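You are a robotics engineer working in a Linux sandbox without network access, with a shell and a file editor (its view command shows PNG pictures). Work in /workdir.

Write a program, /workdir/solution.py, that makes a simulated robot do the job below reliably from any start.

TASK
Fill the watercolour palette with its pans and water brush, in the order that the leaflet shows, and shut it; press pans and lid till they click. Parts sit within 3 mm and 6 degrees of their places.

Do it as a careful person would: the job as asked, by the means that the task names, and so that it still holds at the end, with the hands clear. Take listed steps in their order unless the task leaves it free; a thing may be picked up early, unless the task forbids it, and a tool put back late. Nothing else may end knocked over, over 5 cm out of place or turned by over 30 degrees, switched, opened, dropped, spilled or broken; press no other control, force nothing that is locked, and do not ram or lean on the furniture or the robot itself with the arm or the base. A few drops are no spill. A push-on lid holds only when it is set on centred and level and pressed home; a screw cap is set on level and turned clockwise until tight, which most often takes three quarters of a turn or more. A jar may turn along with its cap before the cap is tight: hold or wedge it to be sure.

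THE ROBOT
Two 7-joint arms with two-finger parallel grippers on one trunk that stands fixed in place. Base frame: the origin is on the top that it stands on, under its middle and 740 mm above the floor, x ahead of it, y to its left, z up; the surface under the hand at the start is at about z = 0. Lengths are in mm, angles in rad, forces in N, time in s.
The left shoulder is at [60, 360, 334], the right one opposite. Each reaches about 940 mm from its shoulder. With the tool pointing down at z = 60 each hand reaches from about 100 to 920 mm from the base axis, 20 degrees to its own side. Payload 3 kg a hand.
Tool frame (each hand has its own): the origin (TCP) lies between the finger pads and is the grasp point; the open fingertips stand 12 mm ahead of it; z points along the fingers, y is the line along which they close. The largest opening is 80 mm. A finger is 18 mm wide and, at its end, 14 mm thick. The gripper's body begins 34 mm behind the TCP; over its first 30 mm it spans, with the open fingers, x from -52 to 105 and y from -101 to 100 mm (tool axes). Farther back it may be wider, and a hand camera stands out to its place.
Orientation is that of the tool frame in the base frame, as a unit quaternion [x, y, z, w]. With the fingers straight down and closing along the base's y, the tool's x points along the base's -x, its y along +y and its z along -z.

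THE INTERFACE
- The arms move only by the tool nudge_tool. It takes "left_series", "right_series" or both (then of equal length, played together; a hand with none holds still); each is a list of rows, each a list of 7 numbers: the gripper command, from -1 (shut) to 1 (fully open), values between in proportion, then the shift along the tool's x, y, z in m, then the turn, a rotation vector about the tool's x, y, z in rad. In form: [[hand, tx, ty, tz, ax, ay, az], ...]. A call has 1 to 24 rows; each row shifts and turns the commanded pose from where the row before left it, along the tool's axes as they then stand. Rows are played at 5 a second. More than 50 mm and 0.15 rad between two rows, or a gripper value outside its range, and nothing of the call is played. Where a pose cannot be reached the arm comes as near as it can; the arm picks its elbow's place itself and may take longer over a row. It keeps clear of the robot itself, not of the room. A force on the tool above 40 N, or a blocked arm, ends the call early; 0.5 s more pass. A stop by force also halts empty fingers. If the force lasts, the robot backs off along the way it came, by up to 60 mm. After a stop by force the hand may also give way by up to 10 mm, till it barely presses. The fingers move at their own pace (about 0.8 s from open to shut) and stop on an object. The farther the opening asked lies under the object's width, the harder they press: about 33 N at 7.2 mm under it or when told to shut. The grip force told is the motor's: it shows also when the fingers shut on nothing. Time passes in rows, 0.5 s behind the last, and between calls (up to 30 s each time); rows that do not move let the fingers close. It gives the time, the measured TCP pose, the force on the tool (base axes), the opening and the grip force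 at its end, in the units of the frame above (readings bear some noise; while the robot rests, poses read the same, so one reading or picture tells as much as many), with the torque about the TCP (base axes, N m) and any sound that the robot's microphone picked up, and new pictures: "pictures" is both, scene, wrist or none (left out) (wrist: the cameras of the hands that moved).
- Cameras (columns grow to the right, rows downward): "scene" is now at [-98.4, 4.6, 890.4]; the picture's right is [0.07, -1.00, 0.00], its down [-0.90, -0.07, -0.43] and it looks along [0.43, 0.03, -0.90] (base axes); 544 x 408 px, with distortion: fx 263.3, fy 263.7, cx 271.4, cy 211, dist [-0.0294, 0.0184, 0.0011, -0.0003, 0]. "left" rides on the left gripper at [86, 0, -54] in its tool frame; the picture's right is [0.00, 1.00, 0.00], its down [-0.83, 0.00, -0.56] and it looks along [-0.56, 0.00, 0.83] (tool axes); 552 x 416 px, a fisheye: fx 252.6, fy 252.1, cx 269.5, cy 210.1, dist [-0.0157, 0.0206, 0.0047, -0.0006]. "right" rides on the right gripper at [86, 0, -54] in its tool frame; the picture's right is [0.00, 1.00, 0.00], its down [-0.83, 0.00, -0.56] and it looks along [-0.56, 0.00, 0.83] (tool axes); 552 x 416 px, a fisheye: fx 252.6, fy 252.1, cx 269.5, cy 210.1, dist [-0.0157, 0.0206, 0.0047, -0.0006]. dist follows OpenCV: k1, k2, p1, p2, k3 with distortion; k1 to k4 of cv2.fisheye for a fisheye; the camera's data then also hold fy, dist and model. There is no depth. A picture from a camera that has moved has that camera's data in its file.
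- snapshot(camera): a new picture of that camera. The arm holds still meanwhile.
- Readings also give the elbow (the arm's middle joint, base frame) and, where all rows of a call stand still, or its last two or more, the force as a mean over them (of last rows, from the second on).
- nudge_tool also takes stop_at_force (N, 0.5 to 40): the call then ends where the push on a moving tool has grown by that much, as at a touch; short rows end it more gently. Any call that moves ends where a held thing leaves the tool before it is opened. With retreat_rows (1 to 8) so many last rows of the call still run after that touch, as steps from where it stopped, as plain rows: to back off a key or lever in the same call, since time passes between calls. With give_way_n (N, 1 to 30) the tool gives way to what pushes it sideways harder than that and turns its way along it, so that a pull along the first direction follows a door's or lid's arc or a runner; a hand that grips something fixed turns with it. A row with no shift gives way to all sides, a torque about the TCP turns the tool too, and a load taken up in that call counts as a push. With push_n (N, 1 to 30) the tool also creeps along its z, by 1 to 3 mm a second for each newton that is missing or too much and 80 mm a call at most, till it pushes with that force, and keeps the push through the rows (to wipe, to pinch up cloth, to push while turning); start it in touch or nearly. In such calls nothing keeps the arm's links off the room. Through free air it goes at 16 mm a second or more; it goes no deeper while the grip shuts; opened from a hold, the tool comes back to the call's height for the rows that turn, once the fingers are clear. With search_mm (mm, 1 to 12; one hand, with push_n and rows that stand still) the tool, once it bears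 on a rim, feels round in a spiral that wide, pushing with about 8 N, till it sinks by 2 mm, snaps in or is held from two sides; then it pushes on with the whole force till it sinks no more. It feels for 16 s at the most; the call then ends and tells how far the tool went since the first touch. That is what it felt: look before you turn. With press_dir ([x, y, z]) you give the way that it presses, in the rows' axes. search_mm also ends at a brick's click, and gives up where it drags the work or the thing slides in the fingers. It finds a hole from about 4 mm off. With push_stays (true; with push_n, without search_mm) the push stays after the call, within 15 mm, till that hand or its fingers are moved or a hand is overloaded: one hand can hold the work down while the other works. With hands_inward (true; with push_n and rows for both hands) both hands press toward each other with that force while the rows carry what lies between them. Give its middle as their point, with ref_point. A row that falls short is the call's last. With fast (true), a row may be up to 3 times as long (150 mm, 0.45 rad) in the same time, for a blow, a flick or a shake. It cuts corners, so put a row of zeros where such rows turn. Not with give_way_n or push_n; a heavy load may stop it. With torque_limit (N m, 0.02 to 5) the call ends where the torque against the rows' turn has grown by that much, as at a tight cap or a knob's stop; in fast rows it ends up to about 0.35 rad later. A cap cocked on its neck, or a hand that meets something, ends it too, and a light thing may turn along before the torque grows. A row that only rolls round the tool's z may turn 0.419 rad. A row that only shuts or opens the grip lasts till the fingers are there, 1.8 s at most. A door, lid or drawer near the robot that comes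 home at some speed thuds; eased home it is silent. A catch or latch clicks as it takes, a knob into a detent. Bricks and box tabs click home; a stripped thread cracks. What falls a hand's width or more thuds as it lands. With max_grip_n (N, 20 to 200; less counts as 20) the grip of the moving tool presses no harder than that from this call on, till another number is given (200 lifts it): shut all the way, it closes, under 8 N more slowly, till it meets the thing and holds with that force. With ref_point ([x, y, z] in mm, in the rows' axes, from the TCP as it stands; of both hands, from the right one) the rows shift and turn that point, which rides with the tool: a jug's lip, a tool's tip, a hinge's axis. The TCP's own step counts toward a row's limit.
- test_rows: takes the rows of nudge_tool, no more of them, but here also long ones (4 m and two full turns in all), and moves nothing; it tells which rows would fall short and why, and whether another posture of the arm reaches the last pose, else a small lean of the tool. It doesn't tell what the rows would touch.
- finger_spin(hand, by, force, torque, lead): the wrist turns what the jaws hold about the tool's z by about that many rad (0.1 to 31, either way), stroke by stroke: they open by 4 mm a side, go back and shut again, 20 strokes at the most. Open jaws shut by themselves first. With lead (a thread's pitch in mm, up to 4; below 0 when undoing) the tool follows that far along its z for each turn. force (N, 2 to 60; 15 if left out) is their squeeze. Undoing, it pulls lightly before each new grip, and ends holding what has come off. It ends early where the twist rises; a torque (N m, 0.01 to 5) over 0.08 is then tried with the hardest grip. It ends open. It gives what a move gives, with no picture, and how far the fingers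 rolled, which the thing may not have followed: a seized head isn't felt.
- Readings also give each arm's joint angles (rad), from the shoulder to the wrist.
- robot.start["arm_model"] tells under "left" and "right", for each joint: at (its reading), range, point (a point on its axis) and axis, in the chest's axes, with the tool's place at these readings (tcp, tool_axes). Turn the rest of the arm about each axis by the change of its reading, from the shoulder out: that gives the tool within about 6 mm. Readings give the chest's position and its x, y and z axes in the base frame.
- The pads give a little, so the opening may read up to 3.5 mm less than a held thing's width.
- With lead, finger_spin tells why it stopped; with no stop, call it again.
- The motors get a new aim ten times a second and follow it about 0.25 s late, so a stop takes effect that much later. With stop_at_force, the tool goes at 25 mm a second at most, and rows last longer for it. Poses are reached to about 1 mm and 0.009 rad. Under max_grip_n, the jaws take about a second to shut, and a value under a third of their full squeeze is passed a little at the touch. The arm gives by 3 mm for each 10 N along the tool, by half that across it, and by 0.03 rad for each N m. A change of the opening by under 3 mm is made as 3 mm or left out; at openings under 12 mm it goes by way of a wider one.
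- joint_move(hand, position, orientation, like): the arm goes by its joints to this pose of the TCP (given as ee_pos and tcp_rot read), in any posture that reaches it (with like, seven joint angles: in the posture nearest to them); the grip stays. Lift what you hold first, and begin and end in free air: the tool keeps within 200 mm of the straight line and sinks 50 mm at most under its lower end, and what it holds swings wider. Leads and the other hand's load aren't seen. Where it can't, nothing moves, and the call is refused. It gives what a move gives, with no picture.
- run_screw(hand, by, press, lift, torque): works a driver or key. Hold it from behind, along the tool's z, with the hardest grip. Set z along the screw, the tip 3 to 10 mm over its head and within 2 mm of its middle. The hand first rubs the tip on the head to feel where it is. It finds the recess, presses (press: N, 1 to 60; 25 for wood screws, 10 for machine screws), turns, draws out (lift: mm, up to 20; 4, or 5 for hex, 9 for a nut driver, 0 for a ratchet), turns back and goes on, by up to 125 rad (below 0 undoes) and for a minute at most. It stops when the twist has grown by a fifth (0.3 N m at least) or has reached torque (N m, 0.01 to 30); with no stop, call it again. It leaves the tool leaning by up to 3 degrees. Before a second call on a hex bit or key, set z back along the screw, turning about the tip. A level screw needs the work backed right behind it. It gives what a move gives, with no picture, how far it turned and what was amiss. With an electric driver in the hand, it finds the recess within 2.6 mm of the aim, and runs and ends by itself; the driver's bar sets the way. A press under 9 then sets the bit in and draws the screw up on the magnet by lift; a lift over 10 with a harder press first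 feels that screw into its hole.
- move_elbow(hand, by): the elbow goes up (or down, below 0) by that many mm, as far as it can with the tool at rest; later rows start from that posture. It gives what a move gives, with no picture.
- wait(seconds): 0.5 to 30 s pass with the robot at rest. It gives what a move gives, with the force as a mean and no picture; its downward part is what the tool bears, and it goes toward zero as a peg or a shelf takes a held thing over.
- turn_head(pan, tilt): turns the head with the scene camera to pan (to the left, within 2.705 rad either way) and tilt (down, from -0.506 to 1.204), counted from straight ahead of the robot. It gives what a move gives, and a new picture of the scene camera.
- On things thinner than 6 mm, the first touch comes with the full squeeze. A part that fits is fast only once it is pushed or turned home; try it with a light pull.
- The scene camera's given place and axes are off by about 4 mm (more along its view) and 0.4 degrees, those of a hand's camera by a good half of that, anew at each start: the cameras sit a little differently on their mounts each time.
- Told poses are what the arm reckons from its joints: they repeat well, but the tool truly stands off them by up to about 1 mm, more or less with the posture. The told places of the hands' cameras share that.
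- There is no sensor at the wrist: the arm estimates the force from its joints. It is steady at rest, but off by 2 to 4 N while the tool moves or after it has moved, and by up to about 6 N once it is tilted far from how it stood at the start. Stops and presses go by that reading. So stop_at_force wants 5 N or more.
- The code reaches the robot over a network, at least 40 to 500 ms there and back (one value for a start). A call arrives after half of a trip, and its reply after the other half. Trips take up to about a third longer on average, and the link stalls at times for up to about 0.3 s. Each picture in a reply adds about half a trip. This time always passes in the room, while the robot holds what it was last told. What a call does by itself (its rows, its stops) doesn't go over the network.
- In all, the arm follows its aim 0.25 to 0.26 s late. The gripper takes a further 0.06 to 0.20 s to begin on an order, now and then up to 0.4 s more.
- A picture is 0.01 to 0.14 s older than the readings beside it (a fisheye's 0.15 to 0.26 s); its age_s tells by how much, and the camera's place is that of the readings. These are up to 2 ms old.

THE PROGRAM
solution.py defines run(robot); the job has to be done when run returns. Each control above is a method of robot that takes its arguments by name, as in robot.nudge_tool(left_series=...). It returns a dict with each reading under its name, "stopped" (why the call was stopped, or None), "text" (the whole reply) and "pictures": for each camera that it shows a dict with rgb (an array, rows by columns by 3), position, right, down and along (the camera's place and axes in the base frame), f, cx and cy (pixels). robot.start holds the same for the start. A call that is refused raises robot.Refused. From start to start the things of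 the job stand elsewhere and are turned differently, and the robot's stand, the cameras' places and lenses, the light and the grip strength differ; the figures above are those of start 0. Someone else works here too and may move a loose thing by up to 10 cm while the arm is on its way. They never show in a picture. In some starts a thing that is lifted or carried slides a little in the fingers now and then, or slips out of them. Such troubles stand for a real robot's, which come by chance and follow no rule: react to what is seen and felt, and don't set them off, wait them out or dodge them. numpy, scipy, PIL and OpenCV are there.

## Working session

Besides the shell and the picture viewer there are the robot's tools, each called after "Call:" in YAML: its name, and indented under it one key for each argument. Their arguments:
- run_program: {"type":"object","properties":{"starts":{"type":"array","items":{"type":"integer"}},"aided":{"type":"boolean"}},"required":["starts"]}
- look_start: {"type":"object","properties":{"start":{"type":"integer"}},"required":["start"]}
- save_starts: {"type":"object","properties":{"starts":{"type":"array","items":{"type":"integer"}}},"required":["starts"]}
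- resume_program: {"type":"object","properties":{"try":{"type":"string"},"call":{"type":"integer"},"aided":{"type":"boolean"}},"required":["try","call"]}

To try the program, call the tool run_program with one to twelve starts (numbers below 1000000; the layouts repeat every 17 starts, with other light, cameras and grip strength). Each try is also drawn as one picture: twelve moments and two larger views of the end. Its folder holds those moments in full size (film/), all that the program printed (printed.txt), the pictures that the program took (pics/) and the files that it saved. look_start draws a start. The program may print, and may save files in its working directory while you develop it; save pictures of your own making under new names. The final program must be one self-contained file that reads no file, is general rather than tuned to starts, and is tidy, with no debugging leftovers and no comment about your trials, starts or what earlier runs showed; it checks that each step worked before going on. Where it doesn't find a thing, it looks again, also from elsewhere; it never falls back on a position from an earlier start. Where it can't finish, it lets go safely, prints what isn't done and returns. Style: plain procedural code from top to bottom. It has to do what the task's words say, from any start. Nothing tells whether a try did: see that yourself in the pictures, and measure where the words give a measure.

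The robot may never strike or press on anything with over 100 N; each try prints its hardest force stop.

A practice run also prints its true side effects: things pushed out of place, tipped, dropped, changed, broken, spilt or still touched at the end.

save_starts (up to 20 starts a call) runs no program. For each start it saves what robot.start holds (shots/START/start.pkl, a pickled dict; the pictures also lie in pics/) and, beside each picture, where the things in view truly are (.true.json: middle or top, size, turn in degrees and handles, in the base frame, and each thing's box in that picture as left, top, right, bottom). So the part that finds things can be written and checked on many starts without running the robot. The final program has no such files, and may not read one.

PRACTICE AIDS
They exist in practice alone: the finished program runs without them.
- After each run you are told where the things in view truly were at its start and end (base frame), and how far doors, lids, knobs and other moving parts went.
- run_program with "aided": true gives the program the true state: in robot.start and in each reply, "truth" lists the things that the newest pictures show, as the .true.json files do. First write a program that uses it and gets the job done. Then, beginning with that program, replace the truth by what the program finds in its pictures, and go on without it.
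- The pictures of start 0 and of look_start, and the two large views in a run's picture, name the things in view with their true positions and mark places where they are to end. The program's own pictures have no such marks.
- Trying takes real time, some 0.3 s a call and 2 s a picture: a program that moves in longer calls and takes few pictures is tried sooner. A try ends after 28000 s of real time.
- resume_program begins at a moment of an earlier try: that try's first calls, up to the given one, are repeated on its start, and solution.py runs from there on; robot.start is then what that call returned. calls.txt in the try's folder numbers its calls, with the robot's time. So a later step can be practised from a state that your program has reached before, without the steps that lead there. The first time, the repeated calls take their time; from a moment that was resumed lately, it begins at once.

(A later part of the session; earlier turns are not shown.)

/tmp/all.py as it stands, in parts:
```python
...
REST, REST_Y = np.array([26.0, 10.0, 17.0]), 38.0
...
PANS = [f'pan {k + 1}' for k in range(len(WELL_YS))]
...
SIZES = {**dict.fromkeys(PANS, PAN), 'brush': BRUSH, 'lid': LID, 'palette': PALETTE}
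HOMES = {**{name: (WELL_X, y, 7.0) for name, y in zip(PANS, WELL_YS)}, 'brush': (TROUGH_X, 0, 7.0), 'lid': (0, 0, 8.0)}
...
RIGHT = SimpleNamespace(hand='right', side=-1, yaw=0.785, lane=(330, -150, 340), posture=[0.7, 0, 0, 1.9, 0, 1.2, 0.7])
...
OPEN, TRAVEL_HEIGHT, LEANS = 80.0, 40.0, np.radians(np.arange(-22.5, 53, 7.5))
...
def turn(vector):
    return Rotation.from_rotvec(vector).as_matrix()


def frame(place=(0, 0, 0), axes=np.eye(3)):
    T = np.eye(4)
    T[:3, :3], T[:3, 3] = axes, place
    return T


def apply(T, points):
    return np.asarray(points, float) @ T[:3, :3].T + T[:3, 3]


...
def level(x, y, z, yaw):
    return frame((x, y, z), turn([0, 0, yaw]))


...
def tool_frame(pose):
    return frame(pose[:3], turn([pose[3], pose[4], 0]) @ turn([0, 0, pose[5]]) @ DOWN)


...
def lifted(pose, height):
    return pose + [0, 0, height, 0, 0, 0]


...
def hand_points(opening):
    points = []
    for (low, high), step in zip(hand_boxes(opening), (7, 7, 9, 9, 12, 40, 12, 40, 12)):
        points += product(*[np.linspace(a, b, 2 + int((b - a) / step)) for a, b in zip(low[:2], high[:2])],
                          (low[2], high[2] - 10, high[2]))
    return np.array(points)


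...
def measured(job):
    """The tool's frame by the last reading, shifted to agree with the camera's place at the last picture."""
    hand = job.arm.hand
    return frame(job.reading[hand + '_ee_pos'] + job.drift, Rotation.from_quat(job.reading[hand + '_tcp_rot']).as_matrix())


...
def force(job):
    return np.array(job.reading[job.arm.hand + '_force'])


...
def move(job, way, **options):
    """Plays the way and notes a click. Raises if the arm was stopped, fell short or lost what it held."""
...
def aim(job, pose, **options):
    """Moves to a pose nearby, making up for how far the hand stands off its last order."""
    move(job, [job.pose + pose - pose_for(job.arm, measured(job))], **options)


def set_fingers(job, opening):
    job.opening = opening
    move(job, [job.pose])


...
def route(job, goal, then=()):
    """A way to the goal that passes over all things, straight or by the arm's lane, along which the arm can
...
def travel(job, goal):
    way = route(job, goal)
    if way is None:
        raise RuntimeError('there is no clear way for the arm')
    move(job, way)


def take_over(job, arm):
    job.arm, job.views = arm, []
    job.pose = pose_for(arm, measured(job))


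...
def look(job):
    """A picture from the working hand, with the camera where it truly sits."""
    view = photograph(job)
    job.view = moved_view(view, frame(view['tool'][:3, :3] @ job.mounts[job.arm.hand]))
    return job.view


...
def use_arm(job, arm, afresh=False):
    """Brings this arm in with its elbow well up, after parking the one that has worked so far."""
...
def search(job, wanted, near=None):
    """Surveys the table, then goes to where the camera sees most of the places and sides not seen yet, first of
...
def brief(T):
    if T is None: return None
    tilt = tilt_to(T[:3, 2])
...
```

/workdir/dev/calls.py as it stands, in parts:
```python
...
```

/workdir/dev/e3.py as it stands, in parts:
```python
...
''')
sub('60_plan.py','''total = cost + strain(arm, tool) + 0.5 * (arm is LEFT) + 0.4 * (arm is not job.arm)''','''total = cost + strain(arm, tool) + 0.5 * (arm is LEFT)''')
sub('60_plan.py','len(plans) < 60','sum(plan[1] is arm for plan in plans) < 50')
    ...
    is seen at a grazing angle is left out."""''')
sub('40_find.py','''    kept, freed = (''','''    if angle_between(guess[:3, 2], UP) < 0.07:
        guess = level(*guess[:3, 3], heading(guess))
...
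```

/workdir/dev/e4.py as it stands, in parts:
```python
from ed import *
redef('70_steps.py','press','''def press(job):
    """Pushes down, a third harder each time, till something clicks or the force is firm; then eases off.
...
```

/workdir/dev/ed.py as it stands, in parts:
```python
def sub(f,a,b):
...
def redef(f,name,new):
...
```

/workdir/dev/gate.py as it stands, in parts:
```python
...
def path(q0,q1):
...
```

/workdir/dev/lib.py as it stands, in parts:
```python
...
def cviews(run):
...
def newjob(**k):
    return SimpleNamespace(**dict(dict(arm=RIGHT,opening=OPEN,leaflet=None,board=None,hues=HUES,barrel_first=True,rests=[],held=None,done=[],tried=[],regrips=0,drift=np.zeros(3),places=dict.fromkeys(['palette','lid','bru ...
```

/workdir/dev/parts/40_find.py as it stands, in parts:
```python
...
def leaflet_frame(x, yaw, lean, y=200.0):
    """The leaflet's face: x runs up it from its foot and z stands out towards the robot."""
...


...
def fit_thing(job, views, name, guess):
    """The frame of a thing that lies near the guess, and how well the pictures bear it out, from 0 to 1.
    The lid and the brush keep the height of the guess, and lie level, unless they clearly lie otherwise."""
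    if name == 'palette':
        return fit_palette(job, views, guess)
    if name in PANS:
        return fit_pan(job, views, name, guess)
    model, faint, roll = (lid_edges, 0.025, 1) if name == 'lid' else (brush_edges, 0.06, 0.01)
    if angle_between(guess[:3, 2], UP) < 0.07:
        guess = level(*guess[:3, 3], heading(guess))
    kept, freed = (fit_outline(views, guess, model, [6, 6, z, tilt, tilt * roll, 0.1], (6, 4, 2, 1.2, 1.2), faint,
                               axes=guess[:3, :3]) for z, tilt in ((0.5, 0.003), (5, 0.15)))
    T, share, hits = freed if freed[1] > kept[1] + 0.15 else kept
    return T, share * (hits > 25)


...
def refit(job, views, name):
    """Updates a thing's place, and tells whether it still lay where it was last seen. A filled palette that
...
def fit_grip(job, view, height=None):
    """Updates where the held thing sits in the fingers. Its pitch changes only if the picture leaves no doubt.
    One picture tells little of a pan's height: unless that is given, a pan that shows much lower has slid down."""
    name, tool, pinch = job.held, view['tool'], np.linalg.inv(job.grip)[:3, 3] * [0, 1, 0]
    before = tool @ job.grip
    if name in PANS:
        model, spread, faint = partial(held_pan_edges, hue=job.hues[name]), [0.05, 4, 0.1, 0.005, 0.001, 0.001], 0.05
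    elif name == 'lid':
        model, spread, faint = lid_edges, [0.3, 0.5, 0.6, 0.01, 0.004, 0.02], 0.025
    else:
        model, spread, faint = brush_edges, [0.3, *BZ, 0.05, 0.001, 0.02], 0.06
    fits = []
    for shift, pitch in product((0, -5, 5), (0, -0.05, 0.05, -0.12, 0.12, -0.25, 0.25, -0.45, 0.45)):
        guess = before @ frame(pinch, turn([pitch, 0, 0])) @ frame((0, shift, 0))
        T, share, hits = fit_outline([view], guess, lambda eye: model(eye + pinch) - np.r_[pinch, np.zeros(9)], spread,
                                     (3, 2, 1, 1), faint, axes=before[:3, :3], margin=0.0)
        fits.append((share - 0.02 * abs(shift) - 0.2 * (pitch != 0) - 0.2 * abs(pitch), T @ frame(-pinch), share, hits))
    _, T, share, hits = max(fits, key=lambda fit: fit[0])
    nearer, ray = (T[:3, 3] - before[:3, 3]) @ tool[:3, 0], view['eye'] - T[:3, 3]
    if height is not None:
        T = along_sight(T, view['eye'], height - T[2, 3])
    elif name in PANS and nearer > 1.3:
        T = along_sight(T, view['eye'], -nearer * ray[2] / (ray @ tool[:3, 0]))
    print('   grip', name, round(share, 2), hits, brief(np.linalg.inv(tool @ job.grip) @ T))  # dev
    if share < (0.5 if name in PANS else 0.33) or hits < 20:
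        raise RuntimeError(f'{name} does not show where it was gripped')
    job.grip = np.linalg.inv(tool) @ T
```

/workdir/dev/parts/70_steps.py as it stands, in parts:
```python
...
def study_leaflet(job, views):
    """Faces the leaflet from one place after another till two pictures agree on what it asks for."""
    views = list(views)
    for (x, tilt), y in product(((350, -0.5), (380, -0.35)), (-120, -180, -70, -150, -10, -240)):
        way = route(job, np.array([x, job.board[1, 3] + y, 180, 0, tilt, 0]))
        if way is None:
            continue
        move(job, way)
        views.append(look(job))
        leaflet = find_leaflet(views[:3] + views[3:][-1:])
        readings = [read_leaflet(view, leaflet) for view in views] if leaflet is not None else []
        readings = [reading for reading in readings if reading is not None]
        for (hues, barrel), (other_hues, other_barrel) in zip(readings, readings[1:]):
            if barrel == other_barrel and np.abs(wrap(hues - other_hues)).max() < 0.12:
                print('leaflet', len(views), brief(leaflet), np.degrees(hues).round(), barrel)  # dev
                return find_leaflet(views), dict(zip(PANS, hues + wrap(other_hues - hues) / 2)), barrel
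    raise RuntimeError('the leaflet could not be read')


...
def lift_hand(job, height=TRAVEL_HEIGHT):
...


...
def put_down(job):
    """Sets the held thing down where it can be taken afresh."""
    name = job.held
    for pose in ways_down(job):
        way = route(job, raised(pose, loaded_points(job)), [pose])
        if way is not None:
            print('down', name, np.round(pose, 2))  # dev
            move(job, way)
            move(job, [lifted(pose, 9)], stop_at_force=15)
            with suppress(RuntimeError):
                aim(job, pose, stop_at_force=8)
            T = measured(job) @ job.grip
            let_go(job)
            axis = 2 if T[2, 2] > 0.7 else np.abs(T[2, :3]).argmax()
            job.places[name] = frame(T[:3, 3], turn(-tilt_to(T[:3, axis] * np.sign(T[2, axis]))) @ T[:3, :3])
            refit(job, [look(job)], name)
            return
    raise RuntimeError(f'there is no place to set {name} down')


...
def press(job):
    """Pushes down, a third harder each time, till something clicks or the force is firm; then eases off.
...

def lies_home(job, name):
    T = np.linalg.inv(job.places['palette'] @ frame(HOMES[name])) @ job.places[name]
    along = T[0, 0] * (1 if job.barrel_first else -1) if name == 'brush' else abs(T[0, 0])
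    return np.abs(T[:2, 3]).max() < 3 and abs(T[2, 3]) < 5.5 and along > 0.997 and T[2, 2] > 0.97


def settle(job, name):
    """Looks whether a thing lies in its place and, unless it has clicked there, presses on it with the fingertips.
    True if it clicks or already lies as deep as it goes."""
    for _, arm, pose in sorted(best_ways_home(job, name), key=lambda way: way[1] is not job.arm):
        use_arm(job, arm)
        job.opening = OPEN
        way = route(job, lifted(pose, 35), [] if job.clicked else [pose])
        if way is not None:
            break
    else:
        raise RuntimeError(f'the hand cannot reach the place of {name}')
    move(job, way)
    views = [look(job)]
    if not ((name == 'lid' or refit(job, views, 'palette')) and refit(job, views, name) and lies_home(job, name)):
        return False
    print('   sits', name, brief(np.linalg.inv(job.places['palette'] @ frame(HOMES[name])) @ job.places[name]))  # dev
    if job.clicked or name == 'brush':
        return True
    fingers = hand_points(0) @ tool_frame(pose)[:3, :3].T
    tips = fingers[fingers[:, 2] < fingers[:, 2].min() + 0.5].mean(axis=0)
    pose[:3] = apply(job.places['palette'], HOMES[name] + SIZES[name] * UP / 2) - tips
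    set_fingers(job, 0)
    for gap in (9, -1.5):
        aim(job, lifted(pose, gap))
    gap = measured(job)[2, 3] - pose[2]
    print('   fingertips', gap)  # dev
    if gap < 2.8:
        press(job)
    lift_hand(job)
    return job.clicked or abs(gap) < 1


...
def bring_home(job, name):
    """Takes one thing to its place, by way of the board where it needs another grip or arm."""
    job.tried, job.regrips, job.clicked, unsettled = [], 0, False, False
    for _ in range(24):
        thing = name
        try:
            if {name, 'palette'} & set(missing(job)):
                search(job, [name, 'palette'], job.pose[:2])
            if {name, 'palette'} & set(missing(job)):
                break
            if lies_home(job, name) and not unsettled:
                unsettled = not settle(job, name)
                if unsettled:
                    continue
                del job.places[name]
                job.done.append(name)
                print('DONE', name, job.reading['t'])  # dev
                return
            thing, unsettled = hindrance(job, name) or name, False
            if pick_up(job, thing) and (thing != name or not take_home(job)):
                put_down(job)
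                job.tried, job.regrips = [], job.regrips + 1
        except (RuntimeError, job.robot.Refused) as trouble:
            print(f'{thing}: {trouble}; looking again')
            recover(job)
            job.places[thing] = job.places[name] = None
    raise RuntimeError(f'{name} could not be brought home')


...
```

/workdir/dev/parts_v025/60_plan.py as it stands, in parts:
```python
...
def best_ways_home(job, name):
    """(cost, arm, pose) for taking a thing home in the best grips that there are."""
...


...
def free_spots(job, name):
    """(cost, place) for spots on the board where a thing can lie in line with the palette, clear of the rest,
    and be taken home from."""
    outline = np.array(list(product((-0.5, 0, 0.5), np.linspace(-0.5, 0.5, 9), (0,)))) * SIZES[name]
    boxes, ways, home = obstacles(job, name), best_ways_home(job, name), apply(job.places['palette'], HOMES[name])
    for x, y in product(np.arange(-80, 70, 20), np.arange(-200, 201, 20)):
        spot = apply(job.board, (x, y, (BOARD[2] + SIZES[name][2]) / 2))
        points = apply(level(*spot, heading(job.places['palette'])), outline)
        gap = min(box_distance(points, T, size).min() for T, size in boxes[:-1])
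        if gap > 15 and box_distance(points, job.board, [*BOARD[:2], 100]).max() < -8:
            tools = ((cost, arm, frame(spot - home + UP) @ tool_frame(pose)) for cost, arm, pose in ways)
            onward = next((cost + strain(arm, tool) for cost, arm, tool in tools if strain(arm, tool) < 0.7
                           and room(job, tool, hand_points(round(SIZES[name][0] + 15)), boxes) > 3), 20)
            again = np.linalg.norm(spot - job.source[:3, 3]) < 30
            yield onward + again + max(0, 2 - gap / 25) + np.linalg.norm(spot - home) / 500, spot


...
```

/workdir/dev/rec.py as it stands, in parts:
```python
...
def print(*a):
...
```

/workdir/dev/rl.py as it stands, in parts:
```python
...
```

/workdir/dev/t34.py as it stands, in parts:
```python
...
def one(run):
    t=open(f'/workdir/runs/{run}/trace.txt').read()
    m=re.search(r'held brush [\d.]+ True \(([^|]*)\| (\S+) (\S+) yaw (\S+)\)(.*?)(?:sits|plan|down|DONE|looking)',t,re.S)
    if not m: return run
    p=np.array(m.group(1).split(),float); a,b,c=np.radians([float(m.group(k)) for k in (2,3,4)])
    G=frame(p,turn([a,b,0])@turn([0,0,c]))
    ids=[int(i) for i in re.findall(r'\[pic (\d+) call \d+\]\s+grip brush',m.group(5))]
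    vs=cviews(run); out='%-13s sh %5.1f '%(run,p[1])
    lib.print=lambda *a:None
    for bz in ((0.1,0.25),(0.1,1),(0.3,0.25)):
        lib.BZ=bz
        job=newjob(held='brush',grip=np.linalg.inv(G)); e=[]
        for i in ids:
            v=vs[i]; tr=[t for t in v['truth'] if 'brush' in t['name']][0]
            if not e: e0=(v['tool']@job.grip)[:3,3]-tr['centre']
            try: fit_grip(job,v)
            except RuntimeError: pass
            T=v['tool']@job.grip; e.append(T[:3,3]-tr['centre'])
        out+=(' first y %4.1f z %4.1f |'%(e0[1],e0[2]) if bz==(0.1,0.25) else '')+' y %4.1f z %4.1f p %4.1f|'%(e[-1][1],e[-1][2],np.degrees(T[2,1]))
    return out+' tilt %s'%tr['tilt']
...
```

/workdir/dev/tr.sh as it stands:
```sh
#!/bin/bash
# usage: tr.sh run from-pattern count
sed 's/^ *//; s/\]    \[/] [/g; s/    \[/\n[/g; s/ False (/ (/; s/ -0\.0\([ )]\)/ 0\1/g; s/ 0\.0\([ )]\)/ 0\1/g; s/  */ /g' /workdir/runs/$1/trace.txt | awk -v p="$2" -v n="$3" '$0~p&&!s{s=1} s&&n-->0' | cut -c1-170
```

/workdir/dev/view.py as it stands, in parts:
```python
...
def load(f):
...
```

```bash
cd /workdir/dev; python - <<'E'
from ed import *
sub('40_find.py',"[0.3, *BZ, 0.05, 0.001, 0.02]","[0.3, 0.3, 0.25, 0.05, 0.001, 0.02]")
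sub('40_find.py',"    for shift, pitch in product((0, -5, 5), (0, -0.05, 0.05, -0.12, 0.12, -0.25, 0.25, -0.45, 0.45)):","    for shift, pitch in product((0, -5, 5), (0, -0.05, 0.05, -0.12, 0.12, -0.25, 0.25, -0.45, 0.45)):")
E
sed -i 's/for bz in ((0.1,0.25),(0.1,1),(0.3,0.25)):/for bz in ((0.1,0.25),):/' t34.py; time python t34.py; ./tr.sh 027_start112 'plan brush' 60
```

```text
021_start1    sh  -0.0  first y -0.6 z  1.4 | y -0.7 z  0.5 p  2.7| tilt 93
021_start10   sh -58.1  first y -0.5 z  0.2 | y  4.4 z -3.2 p -4.5| tilt 88
021_start11   sh   8.1  first y -1.2 z -0.7 | y -1.5 z -0.9 p -1.5| tilt 89
021_start14   sh  17.8  first y -1.8 z  0.2 | y -1.5 z -0.6 p  1.7| tilt 93
021_start17   sh   0.6  first y  0.3 z  0.2 | y  0.1 z  0.1 p -0.2| tilt 89
021_start2    sh  -0.4  first y -0.7 z  1.3 | y  0.3 z  0.9 p -0.5| tilt 89
021_start3    sh  -0.2  first y -0.3 z  0.6 | y  0.4 z  1.0 p -0.3| tilt 89
021_start4    sh   0.1  first y -1.3 z -0.3 | y -1.3 z  0.7 p  2.2| tilt 92
021_start6    sh  -0.5  first y -0.4 z  0.7 | y -0.2 z  0.2 p  1.8| tilt 92
021_start7    sh -20.6  first y -0.8 z -0.2 | y -1.1 z -0.6 p  0.7| tilt 92
026_start0    sh   0.3  first y -0.4 z -0.0 | y -0.0 z  0.3 p  0.1| tilt 91
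026_start10   sh   7.4  first y  0.1 z  0.2 | y -0.5 z  0.9 p  0.2| tilt 89
026_start11   sh   8.0  first y -0.7 z -0.0 | y -1.4 z  0.1 p -0.1| tilt 89
026_start13   sh   0.1  first y -1.6 z -0.1 | y -0.1 z  0.5 p  1.0| tilt 91
026_start14   sh -57.9  first y  0.1 z -1.0 | y  0.7 z -0.3 p -2.2| tilt 88
026_start2    sh  -0.6  first y -0.7 z  1.1 | y -0.2 z  0.2 p -0.9| tilt 89
026_start5    sh  19.0  first y  0.6 z -0.1 | y -0.4 z -0.2 p  2.7| tilt 94
026_start6    sh   0.3  first y  0.1 z -0.3 | y -0.1 z -0.1 p  2.7| tilt 93
026_start7    sh -20.3  first y -0.6 z  0.2 | y -1.3 z -0.5 p  1.4| tilt 93
026_start8    sh   0.0  first y -0.7 z  0.0 | y -0.3 z  0.4 p  0.2| tilt 91
027_start103  sh  -0.3  first y -1.5 z  1.1 | y -0.6 z  0.8 p  0.3| tilt 91
027_start104  sh  -0.5  first y -1.0 z  0.8 | y -0.3 z  0.4 p  1.6| tilt 92
027_start105  sh  -0.1  first y -0.2 z  0.2 | y  0.3 z  0.9 p -0.2| tilt 89
027_start106  sh  -0.4  first y  0.3 z -0.7 | y  0.5 z -0.4 p  1.0| tilt 92
027_start107  sh  18.0  first y  1.0 z  0.8 | y -0.2 z  0.5 p -0.3| tilt 90
027_start108  sh   0.3  first y  0.4 z  0.2 | y  0.2 z  1.0 p  0.6| tilt 91
027_start109  sh -20.7  first y  0.4 z -0.2 | y -0.7 z -2.7 p  0.9| tilt 95
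027_start111  sh  -0.1  first y -0.3 z  0.5 | y -0.7 z  0.9 p  0.6| tilt 91
027_start112  sh -57.7  first y -0.8 z -1.0 | y -0.5 z -1.0 p -2.2| tilt 89
027_start114  sh  -0.5  first y -0.3 z  1.4 | y -0.8 z  0.9 p  0.4| tilt 90
027_start117  sh   0.1  first y -0.5 z  0.0 | y -0.3 z  0.6 p -0.1| tilt 89
027_start118  sh -10.5  first y -1.3 z  0.4 | y -1.9 z -0.2 p  0.6| tilt 94
plan brush right 2.66 [437. 330.97 33.55 0.13 0. 1.57] 30 [247.7 331.96 43.77 0.14 0.3 1.55] [pic 69 call 451] refit brush 0.87 (436.7 389.5 23.6 | 0 0.0 yaw 0)
[pic 70 call 454] refit brush 0.82 (436.7 389.7 23.6 | -0.1 0 yaw -0.1)
held brush 10.9 True (-0.0 -57.7 9.4 | -172.6 0 yaw 90.0)
[pic 71 call 459] grip brush 0.7 74 (0.2 3.1 0 | 1.3 0 yaw -0.3)
[pic 72 call 463] grip brush 0.63 67 (0.0 0.8 -0.2 | 0 0 yaw 0)
refit palette 0.69 (262.2 391.1 9.7 | 0.1 0.1 yaw -0.3)
[pic 73 call 466] grip brush 0.66 71 (-0.1 0.4 -0.1 | 0.1 0 yaw -0.1)
refit palette 0.7 (262.1 391.3 9.4 | 0.1 0 yaw -0.2)
[pic 74 call 469] grip brush 0.61 65 (-0.2 -0.5 -2.4 | -4.3 0 yaw 0.5)
refit palette 0.69 (262.0 391.6 9.8 | 0 0.0 yaw -0.2)
[pic 75 call 476] refit palette 0.64 (261.6 389.4 10.9 | -0.2 0.3 yaw -0.2)
refit brush 0.84 (244.8 386.2 18.7 | 0.1 0 yaw 0.2)
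brush: there is no way to take brush; looking again
[pic 76 call 485] [pic 77 call 489] refit palette 0.62 (260.9 390.1 11.7 | -0.1 0.1 yaw -0.1)
refit lid 0.83 (359.6 389.2 15.3 | 0.2 -0.2 yaw -0.2)
refit brush 0 True (244.1 386.5 20.2 | 0.2 0 yaw 0.9)
brush: there is no way to take brush; looking again
[pic 78 call 498] [pic 79 call 502] refit palette 0.65 (261.1 390.6 10.8 | 0.1 0.1 yaw 0)
refit lid 0.83 (360.1 389.6 15.0 | 0.2 -0.2 yaw -0.3)
refit brush 0 True (244.3 387.0 19.4 | 0.2 0 yaw 0.9)
[pic 80 call 506] refit palette 0.65 (261.6 389.5 11.1 | -0.2 0.4 yaw -0.2)
refit brush 0.84 (244.9 386.1 19.3 | 0 -0.0 yaw 0.3)
brush: there is no way to take brush; looking again
[pic 81 call 515] [pic 82 call 519] refit palette 0.62 (260.9 390.6 11.0 | 0.1 0.1 yaw -0.1)
refit lid 0.83 (359.8 389.5 14.9 | 0.1 -0.1 yaw -0.3)
refit brush 0 True (243.8 386.2 23.6 | 0 -0.0 yaw 1.0)
brush: there is no way to take brush; looking again
[pic 83 call 528] [pic 84 call 532] refit palette 0.64 (260.9 390.4 11.0 | 0.1 0 yaw -0.1)
refit lid 0.75 (359.4 389.4 15.0 | 0.2 -0.2 yaw -0.1)
refit brush 0 True (244.0 386.8 19.4 | 0.2 0 yaw 0.9)
[pic 85 call 536] refit palette 0.66 (261.7 389.4 10.8 | -0.1 0.3 yaw -0.2)
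refit brush 0.84 (245.0 385.5 19.6 | -0.1 0 yaw 0.2)
brush: there is no way to take brush; looking again
[pic 86 call 545] [pic 87 call 549] refit palette 0.64 (261.0 390.2 11.2 | 0 0.1 yaw -0.1)
refit lid 0.86 (359.7 389.1 15.2 | 0.1 -0.2 yaw -0.3)
refit brush 0 True (244.0 386.4 20.0 | 0 -0.0 yaw 0.8)
brush: there is no way to take brush; looking again
[pic 88 call 558] [pic 89 call 562] refit palette 0.62 (261.0 390.2 11.3 | 0 0.1 yaw -0.1)
refit lid 0.85 (359.9 389.1 15.2 | 0.2 -0.1 yaw -0.2)
refit brush 0 True (243.7 385.7 23.2 | -0.1 0 yaw 0.8)
brush: there is no way to take brush; looking again
[pic 90 call 571] [pic 91 call 575] refit palette 0.65 (261.1 390.5 11.0 | 0.1 0.1 yaw -0.1)
refit lid 0.85 (359.8 389.3 15.1 | 0.2 -0.2 yaw -0.2)
refit brush 0 True (243.8 386.1 23.4 | 0 -0.0 yaw 0.9)
brush: there is no way to take brush; looking again
[pic 92 call 584] [pic 93 call 588] refit palette 0.67 (261.1 390.2 10.9 | 0.1 0 yaw -0.1)
refit lid 0.88 (359.8 389.2 15.1 | 0.2 -0.2 yaw -0.1)
refit brush 0 True (244.1 386.5 19.5 | 0.4 0 yaw 0.8)
brush: there is no way to take brush; looking again
[pic 94 call 597] [pic 95 call 601] refit palette 0.64 (261.0 390.7 10.9 | 0.1 0.1 yaw 0)
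refit lid 0.87 (359.8 389.6 15.2 | 0.2 -0.3 yaw -0.2)
refit brush 0 True (244.1 387.1 19.4 | 0.1 0 yaw 0.8)
[pic 96 call 605] refit palette 0.66 (261.7 389.5 10.8 | -0.1 0.4 yaw -0.2)
refit brush 0.88 (245.2 385.6 19.6 | -0.1 0 yaw 0.2)
brush: there is no way to take brush; looking again
[pic 97 call 614] [pic 98 call 618] refit palette 0.64 (260.9 390.3 11.2 | 0 0.1 yaw -0.1)
refit lid 0.88 (359.6 389.1 15.1 | 0.2 -0.2 yaw -0.2)
refit brush 0 True (244.1 386.6 19.9 | 0.1 0 yaw 0.9)
[pic 99 call 622] refit palette 0.65 (261.4 389.6 10.7 | -0.1 0.3 yaw -0.2)
refit brush 0.84 (244.8 385.5 19.9 | -0.1 0 yaw 0.1)
real	0m21.587s
user	0m39.501s
sys	0m2.742s
```

```bash
cd /workdir/dev; cat > t35.py <<'E'
import lib
from lib import *
import re,sys
src=open('/workdir/dev/parts/40_find.py').read()
fn=re.search(r'^def fit_grip\(.*',src,re.S|re.M).group(0).replace("    _, T, share, hits = max(","    print([ (round(f[0],2),round(f[2],2),brief(np.linalg.inv(before)@f[1])) for f in sorted(fits,key=lambda f:-f[0])[:3]])\n    _, T, share, hits = max(")
exec(fn,lib.__dict__)
for run in sys.argv[1:]:
    t=open(f'/workdir/runs/{run}/trace.txt').read()
    m=re.search(r'held brush [\d.]+ True \(([^|]*)\| (\S+) (\S+) yaw (\S+)\)(.*?)(?:sits|plan|down|DONE|looking)',t,re.S)
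    p=np.array(m.group(1).split(),float); a,b,c=np.radians([float(m.group(k)) for k in (2,3,4)])
    G=frame(p,turn([a,b,0])@turn([0,0,c]))
    ids=[int(i) for i in re.findall(r'\[pic (\d+) call \d+\]\s+grip brush',m.group(5))]
    vs=cviews(run); job=newjob(held='brush',grip=np.linalg.inv(G))
    for i in ids:
        v=vs[i]; tr=[t for t in v['truth'] if 'brush' in t['name']][0]
        lib.fit_grip(job,v); print(run,i,np.round((v['tool']@job.grip)[:3,3]-tr['centre'],1),tr['tilt'])
E
python t35.py 021_start10 027_start112 026_start14
```

```text
[(np.float64(0.65), np.float64(0.65), '(0.2 -0.0 -0.2 | -0.2 -0.0 yaw -0.1)'), (np.float64(0.55), np.float64(0.65), '(0.0 4.9 -1.4 | -1.2 0.0 yaw -0.0)'), (np.float64(0.45), np.float64(0.66), '(0.2 -0.0 -0.2 | -0.2 0.0 yaw -0.1)')]
   grip brush 0.65 69 (0.2 -0.0 -0.2 | -0.2 -0.0 yaw -0.1)
021_start10 73 [ 1.1 -0.5 -0. ] 90
[(np.float64(0.46), np.float64(0.56), '(-0.6 4.9 -3.0 | -2.9 -0.0 yaw 0.5)'), (np.float64(0.45), np.float64(0.45), '(-0.1 0.0 0.0 | -0.1 -0.0 yaw 0.1)'), (np.float64(0.36), np.float64(0.46), '(0.3 -4.9 1.8 | 1.6 -0.0 yaw -0.2)')]
   grip brush 0.56 59 (-0.6 4.9 -3.0 | -2.9 -0.0 yaw 0.5)
021_start10 74 [-0.5  4.2 -3.5] 88
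[(np.float64(0.55), np.float64(0.55), '(-0.1 0.0 -0.3 | -0.3 -0.0 yaw 0.0)'), (np.float64(0.48), np.float64(0.58), '(-0.1 5.0 -0.4 | -0.4 -0.0 yaw 0.1)'), (np.float64(0.37), np.float64(0.47), '(0.4 -5.0 2.4 | 2.1 -0.0 yaw -0.4)')]
   grip brush 0.55 58 (-0.1 0.0 -0.3 | -0.3 -0.0 yaw 0.0)
021_start10 75 [ 0.3  5.  -3.3] 89
[(np.float64(0.59), np.float64(0.59), '(-0.0 -0.0 0.6 | 0.5 0.0 yaw 0.0)'), (np.float64(0.5), np.float64(0.6), '(-0.1 5.0 0.4 | 0.4 -0.0 yaw 0.0)'), (np.float64(0.4), np.float64(0.63), '(-0.0 -0.0 0.9 | 0.8 -0.0 yaw -0.0)')]
   grip brush 0.59 62 (-0.0 -0.0 0.6 | 0.5 0.0 yaw 0.0)
021_start10 76 [ 0.1  4.4 -3.2] 88
[(np.float64(0.61), np.float64(0.61), '(0.2 0.3 -0.1 | -0.4 0.0 yaw -0.3)'), (np.float64(0.45), np.float64(0.55), '(0.2 4.6 -0.6 | -0.1 0.0 yaw -0.3)'), (np.float64(0.42), np.float64(0.62), '(0.2 0.3 0.0 | -0.3 -0.0 yaw -0.3)')]
   grip brush 0.61 63 (0.2 0.3 -0.1 | -0.4 0.0 yaw -0.3)
027_start112 71 [ 0.8 -0.5 -1.1] 90
[(np.float64(0.56), np.float64(0.56), '(-0.0 0.2 0.2 | 0.0 -0.0 yaw 0.0)'), (np.float64(0.47), np.float64(0.57), '(-0.3 4.9 -2.5 | -2.5 -0.0 yaw 0.3)'), (np.float64(0.38), np.float64(0.48), '(0.1 -4.8 1.9 | 1.6 -0.0 yaw -0.2)')]
   grip brush 0.56 58 (-0.0 0.2 0.2 | 0.0 -0.0 yaw 0.0)
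027_start112 72 [ 1.3 -0.3 -0.9] 90
[(np.float64(0.59), np.float64(0.59), '(-0.1 0.1 -0.2 | -0.3 -0.0 yaw 0.0)'), (np.float64(0.54), np.float64(0.64), '(-0.2 4.9 -2.2 | -2.1 -0.0 yaw 0.3)'), (np.float64(0.4), np.float64(0.61), '(-0.1 0.1 -0.4 | -0.5 -0.0 yaw 0.1)')]
   grip brush 0.59 61 (-0.1 0.1 -0.2 | -0.3 -0.0 yaw 0.0)
027_start112 73 [ 0.6  0.1 -0.8] 89
[(np.float64(0.51), np.float64(0.51), '(-0.0 -0.0 -0.1 | -0.1 0.0 yaw -0.0)'), (np.float64(0.5), np.float64(0.6), '(-0.2 4.9 -2.9 | -2.8 -0.0 yaw 0.2)'), (np.float64(0.4), np.float64(0.5), '(0.4 -5.0 2.8 | 2.7 -0.0 yaw -0.4)')]
   grip brush 0.51 54 (-0.0 -0.0 -0.1 | -0.1 0.0 yaw -0.0)
027_start112 74 [ 0.1 -0.5 -1. ] 89
[(np.float64(0.8), np.float64(0.8), '(-0.2 0.1 0.1 | -0.1 0.0 yaw 0.1)'), (np.float64(0.6), np.float64(0.81), '(-0.2 0.1 0.2 | -0.0 0.0 yaw 0.1)'), (np.float64(0.59), np.float64(0.8), '(-0.2 0.1 0.1 | -0.1 -0.0 yaw 0.1)')]
   grip brush 0.8 85 (-0.2 0.1 0.1 | -0.1 0.0 yaw 0.1)
026_start14 72 [-0.   0.2 -0.9] 90
[(np.float64(0.79), np.float64(0.79), '(-0.1 0.1 -0.4 | -0.5 -0.0 yaw 0.1)'), (np.float64(0.62), np.float64(0.83), '(-0.1 0.1 -0.3 | -0.5 0.0 yaw 0.1)'), (np.float64(0.61), np.float64(0.83), '(-0.1 0.1 -0.2 | -0.4 0.0 yaw 0.1)')]
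   grip brush 0.79 84 (-0.1 0.1 -0.4 | -0.5 -0.0 yaw 0.1)
026_start14 73 [-0.3  0.7 -1.6] 89
[(np.float64(0.75), np.float64(0.75), '(0.1 0.0 -0.0 | -0.2 0.0 yaw -0.1)'), (np.float64(0.56), np.float64(0.77), '(0.1 0.1 0.0 | -0.1 -0.0 yaw -0.1)'), (np.float64(0.56), np.float64(0.78), '(0.1 0.1 0.1 | 0.1 -0.0 yaw -0.1)')]
   grip brush 0.75 80 (0.1 0.0 -0.0 | -0.2 0.0 yaw -0.1)
026_start14 74 [-0.6  0.8 -1.8] 89
[(np.float64(0.63), np.float64(0.63), '(0.1 -0.1 0.5 | 0.5 -0.0 yaw -0.1)'), (np.float64(0.54), np.float64(0.64), '(0.0 5.0 -1.4 | -1.3 -0.0 yaw 0.0)'), (np.float64(0.44), np.float64(0.65), '(0.1 -0.1 0.4 | 0.4 0.0 yaw -0.1)')]
   grip brush 0.63 67 (0.1 -0.1 0.5 | 0.5 -0.0 yaw -0.1)
026_start14 75 [ 0.2  0.7 -0.3] 88
```

```bash
cd /workdir/dev; cat > t36.py <<'E'
from rl import *
import glob,re,pickle,numpy as np,os
for d in sorted(glob.glob('/workdir/runs/02[67]_*')):
    t=open(d+'/trace.txt').read()
    m=re.search(r'\[pic (\d+) call (\d+)\][^\[]*sits brush (.*)',t)
    if not m: print(d); continue
    log=pickle.load(open(d+'/rec.pkl','rb')); r=log[int(m.group(2))][2]
    tr={x['name']:x for x in r['truth']}
    b=[v for k,v in tr.items() if 'brush' in k][0]; p=tr['watercolour palette']
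    print(os.path.basename(d),m.group(3),np.round(np.array(b['centre'])-p['centre'],1),b['tilt'])
E
python t36.py; python calls.py 027_start112 470 478
```

```text
026_start0 (0.1 0.2 1.0 | 0.0 -0.0 yaw 0.1) [-17.   1.   7.] 90
026_start10 (0.4 -0.5 -0.1 | -0.2 -0.2 yaw -0.2) [-17.   0.   7.] 90
026_start11 (0.8 0.3 0.3 | -0.1 -0.4 yaw 0.1) [-16.   1.   7.] 90
026_start13 (-0.1 0.2 0.6 | 0.5 -0.1 yaw -0.2) [-17.   1.   7.] 90
026_start14 (0.7 -2.3 -0.6 | -0.1 -0.3 yaw 0.0) [-16.  -2.   7.] 90
026_start2 (0.1 0.2 1.4 | 0.2 -0.1 yaw -0.0) [-16.   0.   7.] 90
026_start5 (0.7 1.8 0.2 | -0.0 -0.1 yaw 0.2) [-16.   3.   7.] 90
026_start6 (0.3 -0.5 2.2 | 0.2 -0.1 yaw 0.4) [-16.   0.   7.] 90
026_start7 (-0.0 1.4 0.1 | 0.2 -0.1 yaw -0.1) [-17.   1.   7.] 90
026_start8 (-0.2 0.8 0.1 | 0.2 -0.1 yaw -0.1) [-17.   1.   7.] 90
027_start103 (0.4 1.1 0.0 | -0.1 -0.2 yaw 0.3) [-16.   2.   7.] 90
027_start104 (-0.0 2.1 0.1 | 0.3 -0.2 yaw -0.4) [-17.   2.   7.] 90
027_start105 (0.0 0.7 0.5 | 0.0 -0.2 yaw 0.1) [-17.   1.   7.] 90
027_start106 (0.1 0.3 -0.0 | -0.3 -0.2 yaw -0.0) [-17.   1.   7.] 90
027_start107 (0.1 -1.3 0.1 | -0.2 -0.1 yaw -0.1) [-17.  -1.   7.] 90
027_start108 (-0.1 1.3 0.2 | 0.2 -0.3 yaw -0.1) [-18.   2.   7.] 90
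027_start109 (0.3 0.7 0.0 | 0.3 -0.2 yaw 0.5) [-16.   0.   7.] 90
027_start111 (0.5 1.6 0.2 | -0.2 -0.0 yaw 0.4) [-16.   2.   7.] 90
/workdir/runs/027_start112
027_start114 (-0.0 0.7 -0.8 | -0.0 -0.2 yaw -0.3) [-17.   0.   7.] 90
027_start117 (-0.1 0.8 0.4 | 0.0 -0.2 yaw -0.0) [-17.   1.   7.] 90
027_start118 (-0.1 2.5 -0.8 | 0.2 -0.1 yaw -0.1) [-18.   2.   7.] 90
470 r 1 g0 [-0.4  0.6  2. ] {'stop_at_force': 15} -> [247.2, 327.2, 43.8] F [-1.3, -0.1, 1.9] w 10.6 j   
471 r 1 g18 [-0.  0.  0.]  -> [247.5, 327.2, 43.9] F [-0.3, -0.9, 2.1] w 17.6 j   
472 r 2 g18 [ -5.2   9.  -28.7]  -> [247.3, 326.8, 74.2] F [-0.9, -2.1, -0.6] w 17.6 j   
473 test_rows 
474 r 4 g80 [-72.4   1.7   8.4]  -> [247.5, 399.9, 78.9] F [-1.1, -1.8, 0.2] w 80.0 j   
475 wait 
476 snapshot 
477 r 1 g80 [0. 0. 0.]  -> [247.4, 399.9, 78.9] F [-1.1, -2.0, 0.1] w 80.0 j   
```

```bash
cd /workdir/dev; python - <<'E'
from ed import *
sub('40_find.py',"""    if name in PANS:
        model, spread, faint = partial(held_pan_edges, hue=job.hues[name]), [0.05, 4, 0.1, 0.005, 0.001, 0.001], 0.05
    elif name == 'lid':
        model, spread, faint = lid_edges, [0.3, 0.5, 0.6, 0.01, 0.004, 0.02], 0.025
    else:
        model, spread, faint = brush_edges, [0.3, 0.3, 0.25, 0.05, 0.001, 0.02], 0.06
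""","""    if name in PANS:
        model, spread, faint = partial(held_pan_edges, hue=job.hues[name]), [0.05, 4, 0.1, 0.005, 0.001, 0.001], 0.05
    elif name == 'lid':
        model, spread, faint = lid_edges, [0.3, 0.5, 0.6, 0.01, 0.004, 0.02], 0.025
    else:
        model, spread, faint = brush_edges, [0.3, 0.3, 0.25, 0.05, 0.001, 0.02], 0.06
""")
sub('40_find.py',"""        fits.append((share - 0.02 * abs(shift) - 0.2 * (pitch != 0) - 0.2 * abs(pitch), T @ frame(-pinch), share, hits))
""","""        rarity = (0.035 if name == 'brush' else 0.02) * abs(shift) + 0.2 * (pitch != 0) + 0.2 * abs(pitch)
        fits.append((share - rarity, T @ frame(-pinch), share, hits))
""")
redef('70_steps.py','lies_home','''
def misfit(job, name):
    """A thing's frame in that of its home."""
    return np.linalg.inv(job.places['palette'] @ frame(HOMES[name])) @ job.places[name]


def lies_home(job, name):
    """Whether a thing lies over its place. The brush may still have to be drawn along its trough."""
    T = misfit(job, name)
    along = T[0, 0] * (1 if job.barrel_first else -1) if name == 'brush' else abs(T[0, 0])
    return (np.abs(T[:3, 3]) < (3, 25 if name == 'brush' else 3, 5.5)).all() and along > 0.997 and T[2, 2] > 0.97


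def inspect(job, name, pose):
    """Looks from above a home pose whether a thing lies over its place."""
    job.opening = OPEN
    travel(job, lifted(pose, 35))
    views = [look(job)]
    return (name == 'lid' or refit(job, views, 'palette')) and refit(job, views, name) and lies_home(job, name)


def touch(job, name, pose):
    """Sets the shut fingertips on a thing, and tells how much higher it lies than it would at home.
    On the brush they keep to the side, off the pans."""
    palette, fingers = job.places['palette'], hand_points(0) @ tool_frame(pose)[:3, :3].T
    tips = fingers[fingers[:, 2] < fingers[:, 2].min() + 0.5]
    aside, depth = (2.5 - np.ptp(tips @ palette[:3, 0]) / 2, 3) if name == 'brush' else (0, 1.5)
    pose = np.r_[apply(palette, np.add(HOMES[name], (aside, 0, SIZES[name][2] / 2))) - tips.mean(axis=0), pose[3:]]
    set_fingers(job, 0)
    for gap in (9, -depth):
        aim(job, lifted(pose, gap))
    print('   fingertips', measured(job)[2, 3] - pose[2], force(job))  # dev
    return measured(job)[2, 3] - pose[2]


def centre_brush(job, pose):
    """Draws the brush to the middle of its trough under a light push. True once it lies there."""
    for leeway in (1.8, 1.8, 2.2, 2.6, 2.8):
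        stray = misfit(job, 'brush')[1, 3]
        if abs(stray) < leeway:
            return True
        touch(job, 'brush', pose)
        eased = np.r_[job.pose[:2], measured(job)[2, 3] - 1.2, job.pose[3:]]
        move(job, [eased, eased - np.r_[stray * job.places['palette'][:3, 1], 0, 0, 0]])
        print('   drew', stray, force(job))  # dev
        lift_hand(job)
        if not inspect(job, 'brush', pose):
            break
    return False
''')
redef('70_steps.py','settle','''
def settle(job, name):
    """Looks whether a thing lies in its place. A pan or the lid that has not clicked is pressed with the
    fingertips, and is home if it then clicks or already lies as deep as it goes."""
    for _, arm, pose in sorted(best_ways_home(job, name), key=lambda way: way[1] is not job.arm):
        use_arm(job, arm)
        job.opening = OPEN
        if route(job, lifted(pose, 35), [] if job.clicked else [pose]):
            break
    else:
        raise RuntimeError(f'the hand cannot reach the place of {name}')
    if not inspect(job, name, pose):
        return False
    print('   sits', name, brief(misfit(job, name)))  # dev
    if name == 'brush':
        return centre_brush(job, pose)
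    if job.clicked:
        return True
    gap = touch(job, name, pose)
    if gap < 2.8:
        press(job)
    lift_hand(job)
    return job.clicked or abs(gap) < 1
''')
# barred spots
sub('60_plan.py',"""            again = np.linalg.norm(spot - job.source[:3, 3]) < 30
            yield onward + again + max(0, 2 - gap / 25) + np.linalg.norm(spot - home) / 500, spot""",
"""            again = np.linalg.norm(spot - job.source[:3, 3]) < 30
            barred = any(np.linalg.norm(spot[:2] - other[:2]) < 70 for other in job.barred)
            yield onward + again + 10 * barred + max(0, 2 - gap / 25) + np.linalg.norm(spot - home) / 500, spot""")
sub('70_steps.py',"""            move(job, way)
            move(job, [lifted(pose, 9)], stop_at_force=15)
""","""            move(job, way)
            job.barred.append(apply(tool_frame(pose), job.grip[:3, 3]))
            move(job, [lifted(pose, 9)], stop_at_force=15)
            job.barred.pop()
""")
sub('70_steps.py',"job.tried, job.regrips, job.clicked, unsettled = [], 0, False, False","job.tried, job.barred, job.regrips, job.clicked, unsettled = [], [], 0, False, False")
sub('70_steps.py','''    """Sets the held thing down where it can be taken afresh."""
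    name = job.held
    for pose''','''    """Sets the held thing down where it can be taken afresh. A spot where it meets something stays barred."""
    name = job.held
    for pose''')
E
sed -i 's/tried=\[\],regrips=0/tried=[],barred=[],regrips=0/' lib.py
cat > exp_brush.py <<'E'


def run(robot):
    job = SimpleNamespace(robot=robot, reading=robot.start, arm=RIGHT, opening=OPEN, mounts={}, drift=np.zeros(3),
                          clicked=False, leaflet=None, board=None, hues=None, rests=[], held=None, done=list(PANS),
                          places=dict.fromkeys(['palette', 'brush', 'lid']), tried=[], barred=[], regrips=0)
    job.hues = dict(zip(PANS, np.radians([50, 24, 1, -27, -93, -145, 121]))); job.barrel_first = True
    job.board = level(340, BOARD_Y, 3, 0); job.leaflet = leaflet_frame(525, 0, 0.4)
    take_over(job, RIGHT)
    lift_hand(job, 100)
    job.rests = [(level(437, BOARD_Y, 24, 0) @ frame((0, y, -9.5)), REST) for y in (REST_Y, -REST_Y)]
    search(job, ['palette', 'brush', 'lid'])
    def show():
        t = {t['name']: t for t in robot.snapshot(camera='right')['truth']}
        print('      ', [(t[n]['centre'], t[n]['yaw'], t[n]['tilt']) for n in t if 'brush' in n or n == 'watercolour palette'])
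    show()
    bring_home(job, 'brush')
    show()
E
./bx.sh exp_brush.py 'BOARD_Y=390'; sed -n 474,478p ../runs/027_start112/calls.txt
```

```text
474 575.1 s nudge_tool
475 576.4 s wait
476 576.5 s snapshot
477 584.6 s nudge_tool
478 585.6 s nudge_tool
```

Call:
resume_program:
  try: "027_start112"
  call: 476
  aided: true

```text
start 112: the program crashed; ended at 1198 s after 422 calls; force stops 0; side effects: none; picture: runs/028_start112/film.png
truly, at the start (base frame, mm): water brush middle [436.0, 390.0, 24.0], turned -180.0 degrees; watercolour pan middle [439.0, 190.0, 12.0], turned 55.0 degrees; watercolour pan middle [472.0, 400.0, 10.0], turned 4.0 degrees; watercolour pan middle [455.0, 275.0, 12.0], turned -80.0 degrees; watercolour pan middle [476.0, 513.0, 9.0], turned 101.0 degrees; watercolour pan middle [203.0, 523.0, 9.0], turned -162.0 degrees; watercolour pan middle [223.0, 576.0, 12.0], turned -29.0 degrees; watercolour pan middle [442.0, 589.0, 12.0], turned 29.0 degrees; palette lid middle [360.0, 390.0, 16.0], turned -90.0 degrees; small board middle [340.0, 390.0, 12.0], turned -90.0 degrees; watercolour palette middle [260.0, 390.0, 11.0], turned -90.0 degrees; pocket palette leaflet middle [614.0, 348.0, 133.0], turned -88.0 degrees; yellow t-shirt middle [310.0, -48.0, 18.0], its own corners (two of the hem, then the upper outer ends) [[355.0, 16.0, 1.0], [324.0, 77.0, 2.0], [250.0, 6.0, 44.0], [391.0, 22.0, 16.0]], the middle of its top edge [319.0, -133.0, 34.0], 29% lying open
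truly, at the end (base frame, mm): water brush middle [244.0, 387.0, 19.0], turned -8.0 degrees; watercolour pan middle [269.0, 466.0, 18.0], turned -90.0 degrees; watercolour pan middle [269.0, 441.0, 18.0], turned -90.0 degrees; watercolour pan middle [269.0, 416.0, 18.0], turned -90.0 degrees; watercolour pan middle [269.0, 391.0, 18.0], turned 90.0 degrees; watercolour pan middle [269.0, 366.0, 18.0], turned 89.0 degrees; watercolour pan middle [269.0, 341.0, 18.0], turned -90.0 degrees; watercolour pan middle [269.0, 316.0, 18.0], turned -90.0 degrees; palette lid middle [360.0, 390.0, 16.0], turned -90.0 degrees; watercolour palette middle [261.0, 391.0, 11.0], turned -90.0 degrees; small board middle [340.0, 390.0, 12.0], turned -90.0 degrees; pocket palette leaflet middle [614.0, 348.0, 133.0], turned -88.0 degrees
brush: there is no way to take brush; looking again
brush: there is no way to take brush; looking again
brush: there is no way to take brush; looking again
brush: the arm fell short; looking again
brush: the arm fell short; looking again
Traceback (most recent call last):
  File "solution.py", line 1595, in run
    try: _run(rec)
         ~~~~^^^^^
  File "solution.py", line 1570, in run
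    bring_home(job, 'brush')
    ~~~~~~~~~~^^^^^^^^^^^^^^
  File "solution.py", line 1520, in bring_home
    raise RuntimeError(f'{name} could not be brought home')
RuntimeError: brush could not be brought home
```

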